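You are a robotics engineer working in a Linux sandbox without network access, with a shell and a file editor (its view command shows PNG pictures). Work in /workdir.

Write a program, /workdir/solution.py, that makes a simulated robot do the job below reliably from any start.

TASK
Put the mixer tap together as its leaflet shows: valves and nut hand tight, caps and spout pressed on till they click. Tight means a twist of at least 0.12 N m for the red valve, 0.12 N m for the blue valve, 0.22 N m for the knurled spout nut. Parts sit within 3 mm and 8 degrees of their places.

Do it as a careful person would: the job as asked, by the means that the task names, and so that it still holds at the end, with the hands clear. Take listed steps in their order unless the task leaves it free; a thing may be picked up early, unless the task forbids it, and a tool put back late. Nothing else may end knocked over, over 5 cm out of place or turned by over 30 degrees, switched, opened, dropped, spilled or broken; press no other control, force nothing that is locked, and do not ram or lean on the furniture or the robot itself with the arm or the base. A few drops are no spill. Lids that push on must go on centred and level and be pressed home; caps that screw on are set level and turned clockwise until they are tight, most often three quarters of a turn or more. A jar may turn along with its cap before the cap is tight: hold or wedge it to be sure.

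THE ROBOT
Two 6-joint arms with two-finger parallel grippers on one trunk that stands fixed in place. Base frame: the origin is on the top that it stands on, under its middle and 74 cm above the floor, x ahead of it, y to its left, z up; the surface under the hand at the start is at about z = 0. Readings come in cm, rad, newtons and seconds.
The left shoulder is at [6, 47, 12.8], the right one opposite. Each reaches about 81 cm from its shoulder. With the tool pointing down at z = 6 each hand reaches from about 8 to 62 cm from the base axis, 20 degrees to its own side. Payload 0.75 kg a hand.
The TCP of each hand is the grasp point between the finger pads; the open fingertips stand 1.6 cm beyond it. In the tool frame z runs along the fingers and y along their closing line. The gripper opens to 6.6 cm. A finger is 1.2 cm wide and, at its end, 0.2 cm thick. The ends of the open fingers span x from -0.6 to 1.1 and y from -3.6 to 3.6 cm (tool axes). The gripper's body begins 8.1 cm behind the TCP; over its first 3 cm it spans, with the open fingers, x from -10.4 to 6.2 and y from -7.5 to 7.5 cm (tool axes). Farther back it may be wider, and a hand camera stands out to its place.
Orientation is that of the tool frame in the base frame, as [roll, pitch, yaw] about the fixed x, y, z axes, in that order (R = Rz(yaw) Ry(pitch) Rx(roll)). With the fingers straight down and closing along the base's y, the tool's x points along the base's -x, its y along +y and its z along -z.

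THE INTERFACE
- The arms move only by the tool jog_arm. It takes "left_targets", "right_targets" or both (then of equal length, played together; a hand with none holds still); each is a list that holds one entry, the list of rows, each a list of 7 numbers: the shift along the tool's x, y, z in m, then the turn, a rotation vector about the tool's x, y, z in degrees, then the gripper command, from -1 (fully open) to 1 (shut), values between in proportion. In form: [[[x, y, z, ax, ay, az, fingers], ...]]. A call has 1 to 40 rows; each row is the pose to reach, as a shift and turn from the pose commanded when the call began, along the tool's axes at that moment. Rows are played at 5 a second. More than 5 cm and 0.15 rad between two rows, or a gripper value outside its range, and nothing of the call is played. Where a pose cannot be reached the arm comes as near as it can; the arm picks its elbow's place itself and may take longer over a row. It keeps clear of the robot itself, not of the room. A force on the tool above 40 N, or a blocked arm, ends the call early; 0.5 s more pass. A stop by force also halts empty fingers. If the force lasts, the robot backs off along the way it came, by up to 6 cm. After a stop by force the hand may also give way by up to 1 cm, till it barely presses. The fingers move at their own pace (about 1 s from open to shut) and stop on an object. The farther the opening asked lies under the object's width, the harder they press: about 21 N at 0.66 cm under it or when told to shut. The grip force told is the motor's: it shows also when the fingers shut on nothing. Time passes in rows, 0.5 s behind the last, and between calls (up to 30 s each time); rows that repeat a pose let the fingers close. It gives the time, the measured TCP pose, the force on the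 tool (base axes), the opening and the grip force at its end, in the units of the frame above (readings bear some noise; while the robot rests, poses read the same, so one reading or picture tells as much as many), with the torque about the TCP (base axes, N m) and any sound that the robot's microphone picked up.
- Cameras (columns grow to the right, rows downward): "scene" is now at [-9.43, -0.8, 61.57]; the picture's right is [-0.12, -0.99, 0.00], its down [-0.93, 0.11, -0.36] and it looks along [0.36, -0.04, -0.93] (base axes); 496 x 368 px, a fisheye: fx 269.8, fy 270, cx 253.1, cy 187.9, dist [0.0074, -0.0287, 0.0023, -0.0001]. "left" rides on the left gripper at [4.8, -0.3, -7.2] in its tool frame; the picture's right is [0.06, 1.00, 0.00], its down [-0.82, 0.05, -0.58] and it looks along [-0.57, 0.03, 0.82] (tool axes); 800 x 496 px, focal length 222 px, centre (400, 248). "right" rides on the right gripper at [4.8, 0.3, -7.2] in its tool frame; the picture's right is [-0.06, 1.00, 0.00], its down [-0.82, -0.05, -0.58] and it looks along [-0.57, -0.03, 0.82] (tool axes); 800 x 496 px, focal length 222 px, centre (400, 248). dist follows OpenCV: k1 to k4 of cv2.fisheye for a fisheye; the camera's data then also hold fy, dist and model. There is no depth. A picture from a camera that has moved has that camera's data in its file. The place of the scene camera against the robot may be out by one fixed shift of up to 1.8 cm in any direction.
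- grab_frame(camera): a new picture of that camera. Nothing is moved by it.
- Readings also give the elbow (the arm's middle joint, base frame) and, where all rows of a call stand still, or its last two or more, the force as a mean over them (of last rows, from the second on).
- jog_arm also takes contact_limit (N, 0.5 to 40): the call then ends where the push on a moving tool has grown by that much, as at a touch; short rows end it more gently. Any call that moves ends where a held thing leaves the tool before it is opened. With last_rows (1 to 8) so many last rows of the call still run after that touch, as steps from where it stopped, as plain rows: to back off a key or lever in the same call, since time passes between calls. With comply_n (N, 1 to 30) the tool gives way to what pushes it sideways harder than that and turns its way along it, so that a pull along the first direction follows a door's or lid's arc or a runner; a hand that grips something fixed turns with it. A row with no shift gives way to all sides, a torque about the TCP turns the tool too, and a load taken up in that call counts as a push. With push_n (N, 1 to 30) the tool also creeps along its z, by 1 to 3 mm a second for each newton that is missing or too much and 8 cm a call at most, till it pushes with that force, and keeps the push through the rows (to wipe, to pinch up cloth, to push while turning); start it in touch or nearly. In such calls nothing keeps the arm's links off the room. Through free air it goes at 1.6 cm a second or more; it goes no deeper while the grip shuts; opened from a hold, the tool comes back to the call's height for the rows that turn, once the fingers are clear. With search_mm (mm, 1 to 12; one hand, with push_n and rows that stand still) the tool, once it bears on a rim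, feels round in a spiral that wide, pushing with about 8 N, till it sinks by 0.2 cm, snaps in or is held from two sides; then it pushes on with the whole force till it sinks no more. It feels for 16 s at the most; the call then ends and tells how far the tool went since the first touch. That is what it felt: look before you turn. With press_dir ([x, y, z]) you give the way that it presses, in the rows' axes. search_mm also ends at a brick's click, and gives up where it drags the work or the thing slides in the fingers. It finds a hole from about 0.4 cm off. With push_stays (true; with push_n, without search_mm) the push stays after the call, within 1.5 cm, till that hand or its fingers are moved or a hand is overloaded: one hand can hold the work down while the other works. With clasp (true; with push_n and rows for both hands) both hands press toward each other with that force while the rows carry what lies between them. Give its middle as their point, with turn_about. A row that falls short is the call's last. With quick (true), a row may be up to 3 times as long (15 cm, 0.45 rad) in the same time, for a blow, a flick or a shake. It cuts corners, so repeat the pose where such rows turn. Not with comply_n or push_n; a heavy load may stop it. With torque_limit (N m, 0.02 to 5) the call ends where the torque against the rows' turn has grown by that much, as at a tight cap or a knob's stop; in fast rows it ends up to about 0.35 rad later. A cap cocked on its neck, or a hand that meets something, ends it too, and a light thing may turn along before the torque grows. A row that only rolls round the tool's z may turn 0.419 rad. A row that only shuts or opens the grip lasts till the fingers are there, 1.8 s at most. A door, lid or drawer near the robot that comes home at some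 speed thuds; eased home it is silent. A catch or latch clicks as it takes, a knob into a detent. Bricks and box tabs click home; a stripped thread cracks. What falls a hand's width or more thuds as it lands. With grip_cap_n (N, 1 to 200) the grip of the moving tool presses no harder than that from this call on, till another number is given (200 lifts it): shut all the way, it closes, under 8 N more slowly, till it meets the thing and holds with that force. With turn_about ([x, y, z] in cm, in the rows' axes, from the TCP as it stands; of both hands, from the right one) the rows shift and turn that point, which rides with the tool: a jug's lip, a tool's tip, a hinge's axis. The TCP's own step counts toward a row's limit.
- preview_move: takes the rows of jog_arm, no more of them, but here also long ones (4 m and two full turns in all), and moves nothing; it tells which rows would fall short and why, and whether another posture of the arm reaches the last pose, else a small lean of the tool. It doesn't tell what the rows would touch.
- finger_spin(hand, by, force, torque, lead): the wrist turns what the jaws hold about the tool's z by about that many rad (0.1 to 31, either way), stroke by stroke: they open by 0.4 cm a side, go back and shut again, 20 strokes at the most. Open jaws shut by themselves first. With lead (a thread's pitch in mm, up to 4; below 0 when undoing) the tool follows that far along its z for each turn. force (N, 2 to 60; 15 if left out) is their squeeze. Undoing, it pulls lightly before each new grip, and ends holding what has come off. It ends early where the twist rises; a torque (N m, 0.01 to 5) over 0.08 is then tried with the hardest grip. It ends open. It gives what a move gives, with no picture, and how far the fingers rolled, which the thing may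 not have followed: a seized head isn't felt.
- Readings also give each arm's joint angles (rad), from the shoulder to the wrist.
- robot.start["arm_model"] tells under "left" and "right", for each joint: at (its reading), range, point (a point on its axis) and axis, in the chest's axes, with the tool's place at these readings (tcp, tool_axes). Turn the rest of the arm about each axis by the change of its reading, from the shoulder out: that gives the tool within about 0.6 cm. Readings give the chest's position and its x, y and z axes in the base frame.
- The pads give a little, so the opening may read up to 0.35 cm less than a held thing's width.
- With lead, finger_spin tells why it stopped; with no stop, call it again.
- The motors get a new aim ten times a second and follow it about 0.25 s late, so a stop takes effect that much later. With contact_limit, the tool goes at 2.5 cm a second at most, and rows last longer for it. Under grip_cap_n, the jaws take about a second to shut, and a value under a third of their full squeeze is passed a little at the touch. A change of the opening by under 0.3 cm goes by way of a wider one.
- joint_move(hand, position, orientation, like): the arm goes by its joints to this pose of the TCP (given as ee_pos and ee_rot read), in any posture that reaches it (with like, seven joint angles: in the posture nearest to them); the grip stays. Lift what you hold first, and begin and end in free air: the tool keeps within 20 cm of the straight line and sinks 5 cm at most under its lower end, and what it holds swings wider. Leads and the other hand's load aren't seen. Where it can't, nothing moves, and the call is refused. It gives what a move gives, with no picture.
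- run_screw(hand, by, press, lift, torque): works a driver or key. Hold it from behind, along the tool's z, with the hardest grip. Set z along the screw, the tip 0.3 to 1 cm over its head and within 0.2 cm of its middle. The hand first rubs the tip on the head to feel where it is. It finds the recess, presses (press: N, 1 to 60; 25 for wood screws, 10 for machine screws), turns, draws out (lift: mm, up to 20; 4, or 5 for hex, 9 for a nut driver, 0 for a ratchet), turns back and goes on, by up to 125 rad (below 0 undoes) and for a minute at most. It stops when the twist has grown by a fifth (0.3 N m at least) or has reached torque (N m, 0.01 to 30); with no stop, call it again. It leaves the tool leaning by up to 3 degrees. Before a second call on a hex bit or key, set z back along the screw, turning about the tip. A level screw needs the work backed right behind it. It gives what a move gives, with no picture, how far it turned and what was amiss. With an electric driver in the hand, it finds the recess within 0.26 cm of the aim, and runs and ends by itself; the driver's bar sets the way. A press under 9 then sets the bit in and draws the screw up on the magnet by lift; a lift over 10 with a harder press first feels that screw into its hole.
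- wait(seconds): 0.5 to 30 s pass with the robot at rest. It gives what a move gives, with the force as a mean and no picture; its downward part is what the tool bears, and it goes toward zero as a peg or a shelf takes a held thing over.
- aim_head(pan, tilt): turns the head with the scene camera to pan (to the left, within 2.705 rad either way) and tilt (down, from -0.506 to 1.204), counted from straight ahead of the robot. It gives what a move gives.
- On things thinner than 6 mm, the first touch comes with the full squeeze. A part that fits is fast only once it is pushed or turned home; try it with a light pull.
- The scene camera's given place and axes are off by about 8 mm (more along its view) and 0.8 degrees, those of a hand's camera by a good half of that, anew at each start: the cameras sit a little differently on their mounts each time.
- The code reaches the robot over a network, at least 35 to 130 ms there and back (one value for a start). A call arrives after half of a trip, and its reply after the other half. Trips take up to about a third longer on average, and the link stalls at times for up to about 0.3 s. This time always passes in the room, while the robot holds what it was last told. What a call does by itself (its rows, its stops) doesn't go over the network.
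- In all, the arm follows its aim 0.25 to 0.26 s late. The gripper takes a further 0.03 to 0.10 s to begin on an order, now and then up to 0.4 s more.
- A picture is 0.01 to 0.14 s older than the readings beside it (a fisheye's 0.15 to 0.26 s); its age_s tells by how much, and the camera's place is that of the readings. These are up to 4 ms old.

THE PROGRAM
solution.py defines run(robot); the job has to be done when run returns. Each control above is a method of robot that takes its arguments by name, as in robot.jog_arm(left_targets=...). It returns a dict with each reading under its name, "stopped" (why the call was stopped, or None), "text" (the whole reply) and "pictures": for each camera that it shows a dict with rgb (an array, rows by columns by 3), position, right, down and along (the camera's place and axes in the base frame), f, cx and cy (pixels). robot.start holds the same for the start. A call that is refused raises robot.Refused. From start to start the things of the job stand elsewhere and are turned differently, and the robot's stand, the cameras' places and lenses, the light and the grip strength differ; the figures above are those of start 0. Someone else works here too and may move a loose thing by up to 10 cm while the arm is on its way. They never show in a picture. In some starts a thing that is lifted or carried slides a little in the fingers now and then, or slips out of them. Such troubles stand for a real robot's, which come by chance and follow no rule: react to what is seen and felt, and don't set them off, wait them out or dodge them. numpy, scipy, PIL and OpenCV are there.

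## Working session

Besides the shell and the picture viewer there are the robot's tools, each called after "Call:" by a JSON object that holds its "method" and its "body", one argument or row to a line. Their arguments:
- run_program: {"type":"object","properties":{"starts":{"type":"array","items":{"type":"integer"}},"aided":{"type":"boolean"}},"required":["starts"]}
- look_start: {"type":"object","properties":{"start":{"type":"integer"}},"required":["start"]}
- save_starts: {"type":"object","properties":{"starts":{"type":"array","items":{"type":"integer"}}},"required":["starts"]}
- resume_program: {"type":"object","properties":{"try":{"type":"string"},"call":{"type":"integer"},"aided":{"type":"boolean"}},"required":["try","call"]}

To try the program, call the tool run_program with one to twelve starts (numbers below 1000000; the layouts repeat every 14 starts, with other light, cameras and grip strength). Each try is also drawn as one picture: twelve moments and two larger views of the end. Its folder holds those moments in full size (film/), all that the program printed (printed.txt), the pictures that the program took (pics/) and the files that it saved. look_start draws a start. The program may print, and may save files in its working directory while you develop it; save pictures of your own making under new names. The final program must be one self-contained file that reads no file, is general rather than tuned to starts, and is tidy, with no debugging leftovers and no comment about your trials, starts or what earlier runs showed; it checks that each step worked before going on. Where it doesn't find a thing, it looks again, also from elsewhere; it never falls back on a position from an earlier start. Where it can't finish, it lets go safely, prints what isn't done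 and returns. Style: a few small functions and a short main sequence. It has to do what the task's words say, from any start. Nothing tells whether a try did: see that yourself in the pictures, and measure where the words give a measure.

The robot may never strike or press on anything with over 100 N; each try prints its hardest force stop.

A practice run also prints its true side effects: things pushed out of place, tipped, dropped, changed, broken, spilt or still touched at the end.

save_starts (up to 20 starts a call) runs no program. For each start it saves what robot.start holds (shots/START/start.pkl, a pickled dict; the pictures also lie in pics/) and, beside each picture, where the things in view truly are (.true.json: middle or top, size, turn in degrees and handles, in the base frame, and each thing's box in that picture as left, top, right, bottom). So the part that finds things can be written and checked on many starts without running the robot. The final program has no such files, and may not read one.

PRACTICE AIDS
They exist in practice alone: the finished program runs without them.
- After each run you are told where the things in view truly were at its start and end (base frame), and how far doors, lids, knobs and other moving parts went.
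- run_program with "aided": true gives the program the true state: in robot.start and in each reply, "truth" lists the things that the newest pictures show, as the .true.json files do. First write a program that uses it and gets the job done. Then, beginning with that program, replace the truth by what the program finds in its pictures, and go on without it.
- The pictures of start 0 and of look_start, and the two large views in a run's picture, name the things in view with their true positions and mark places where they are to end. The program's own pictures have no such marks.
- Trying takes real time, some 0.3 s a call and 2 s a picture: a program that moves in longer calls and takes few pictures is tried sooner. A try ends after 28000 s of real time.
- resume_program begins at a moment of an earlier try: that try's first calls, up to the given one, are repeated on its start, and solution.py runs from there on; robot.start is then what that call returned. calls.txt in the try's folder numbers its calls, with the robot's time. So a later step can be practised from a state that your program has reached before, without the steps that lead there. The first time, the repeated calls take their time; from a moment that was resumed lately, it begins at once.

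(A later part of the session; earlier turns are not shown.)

View /workdir/tmp/ports1.png

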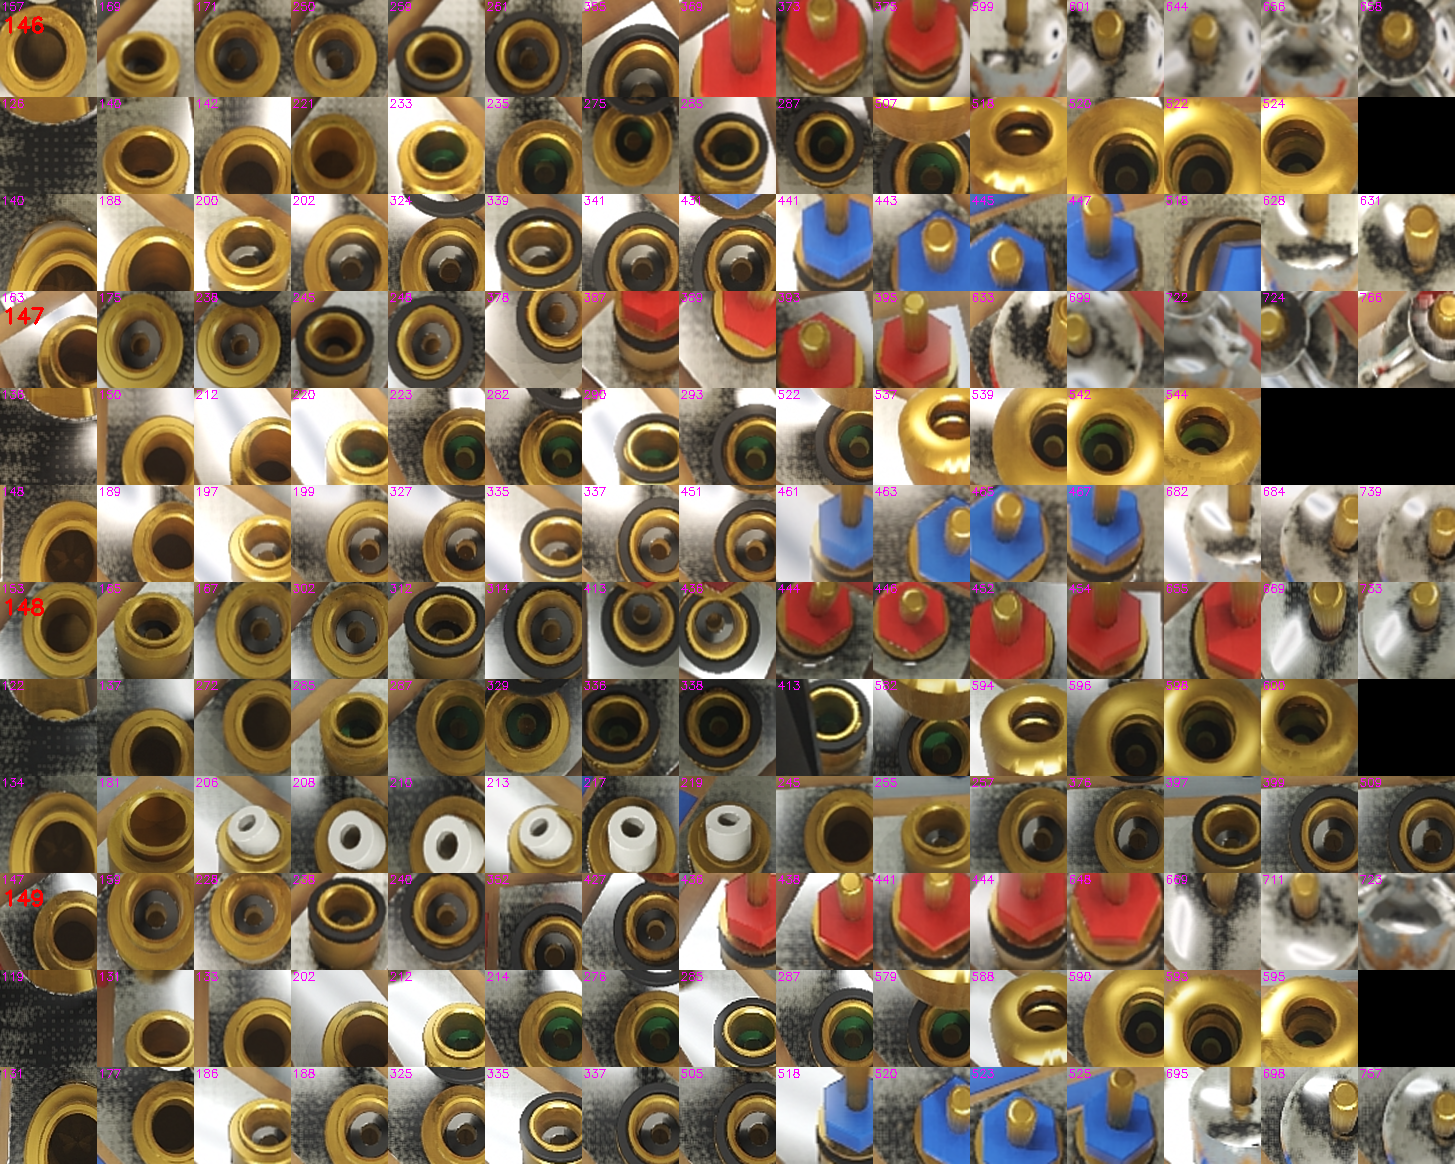

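View /workdir/tmp/ports2.png

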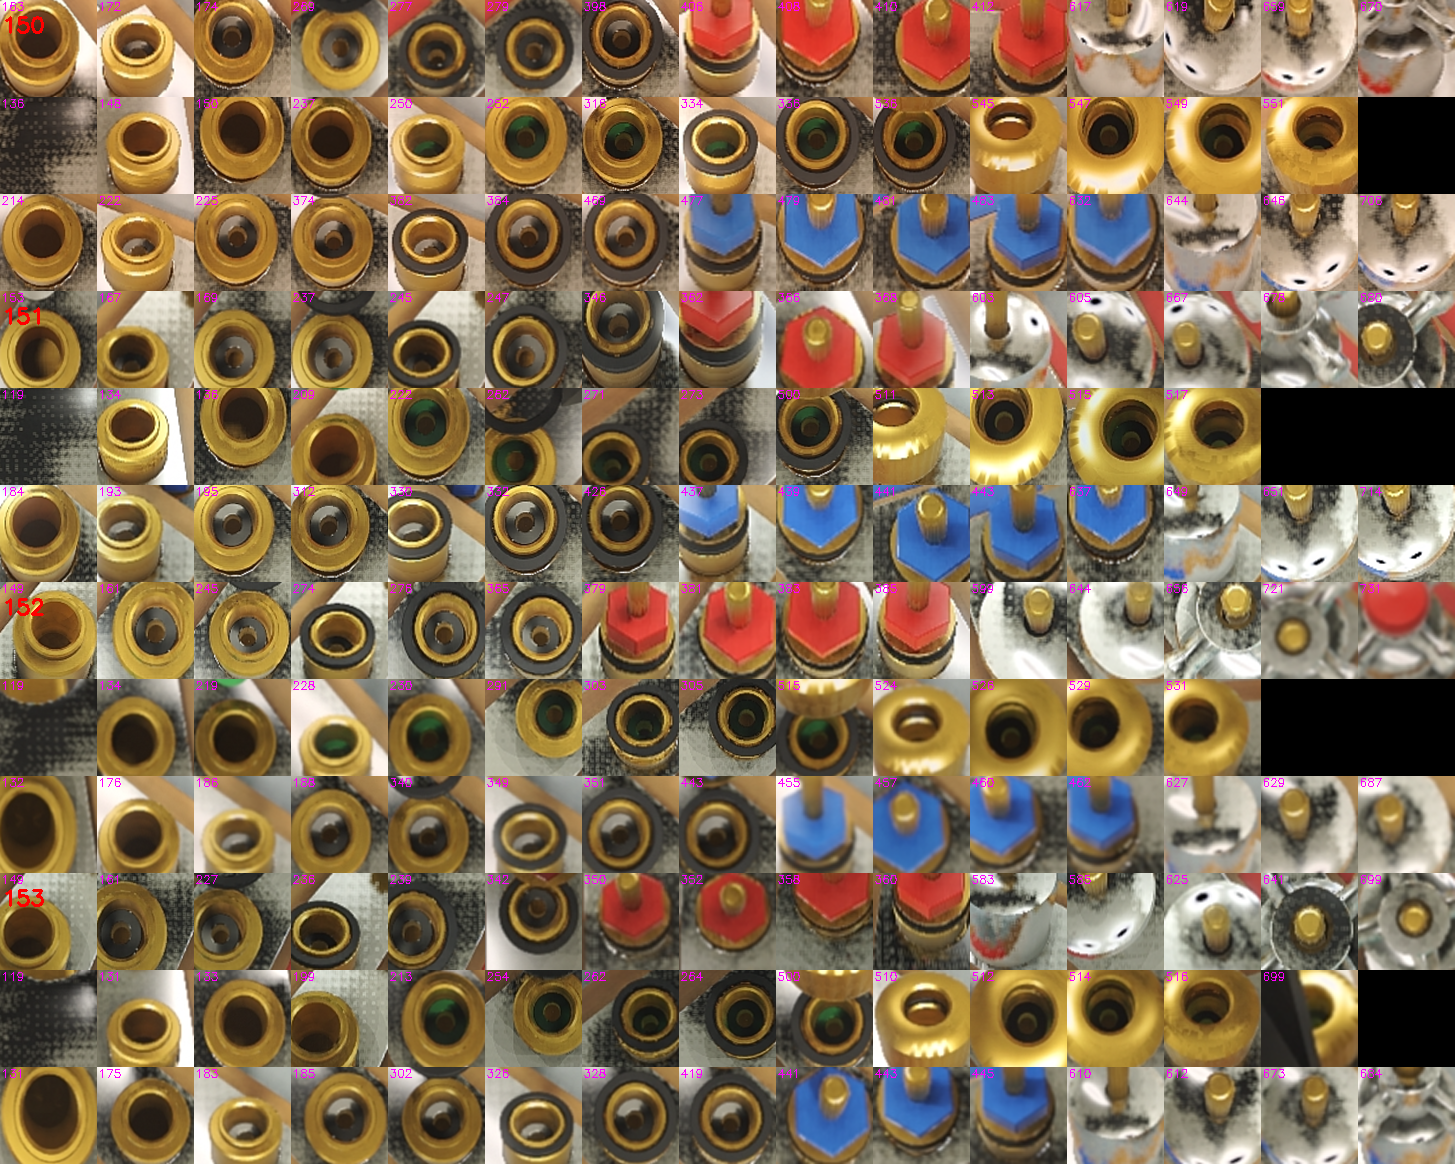

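View /workdir/tmp/ports3.png

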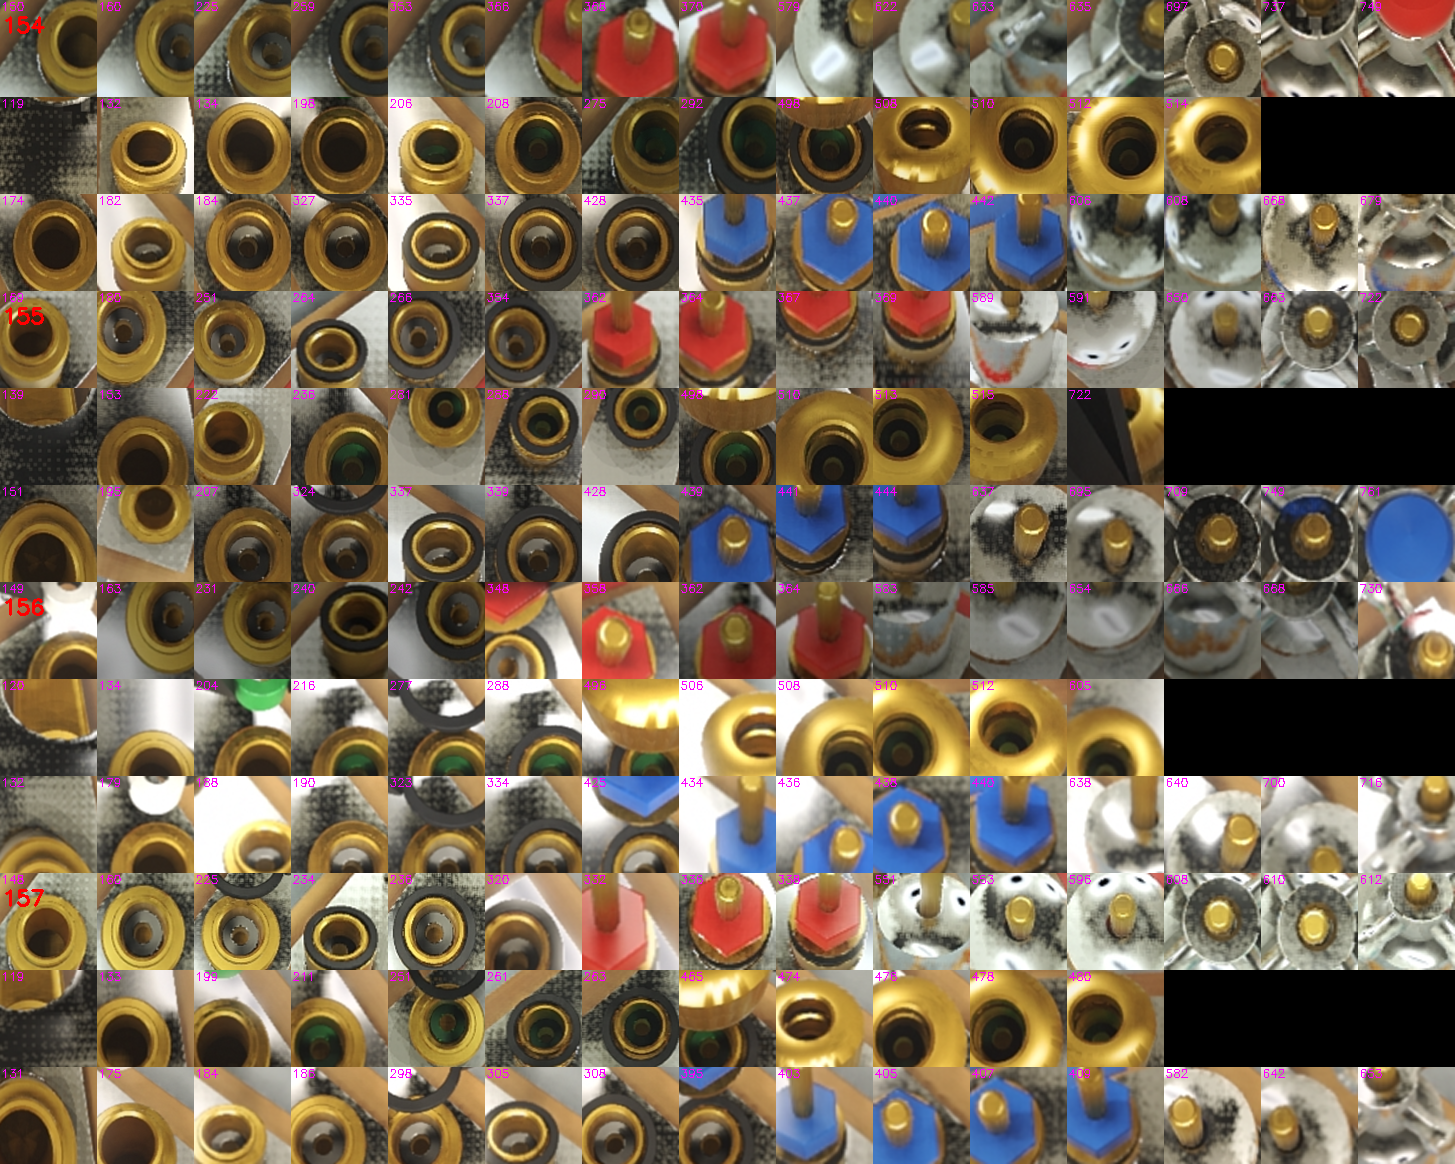

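```bash
cd /workdir; ls runs | tail -15; cmp solution.py runs/028_start146/solution.py && echo same; wc solution.py; python3 -m py_compile solution.py && echo compiles; grep -nE "open\(|truth|pickle|\.json|imwrite|np\.load|np\.save|start [0-9]+|TODO|debug" solution.py | head
```

```text
026_start143
026_start144
026_start145
028_start146
028_start147
028_start148
028_start149
028_start150
028_start151
028_start152
028_start153
028_start154
028_start155
028_start156
028_start157
same
 1758 11429 91820 solution.py
compiles
```

```bash
cd /workdir; for d in runs/028_*; do echo "== $d"; cat $d/printed.txt | tail -12; done
```

```text
== runs/028_start146
Trying again: the red index cap did not go in.
The tap is put together.
== runs/028_start147
Trying again: the right hand lost what it held.
Trying again: the valve shroud is not where it was.
The tap is put together.
== runs/028_start148
Trying again: the valve seat does not sit on its place.
Trying again: the red valve has slid in the fingers.
Trying again: the blue index cap is not where it was.
The tap is put together.
== runs/028_start149
Trying again: a place is out of the right arm's reach.
Trying again: a place is out of the right arm's reach.
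The tap is put together.
== runs/028_start150
The tap is put together.
== runs/028_start151
The tap is put together.
== runs/028_start152
Trying again: the flow limiter is not where it was.
The tap is put together.
== runs/028_start153
The tap is put together.
== runs/028_start154
Trying again: the red index cap did not go in.
The tap is put together.
== runs/028_start155
The tap is put together.
== runs/028_start156
Trying again: the right hand lost what it held.
The tap is put together.
== runs/028_start157
The tap is put together.
```

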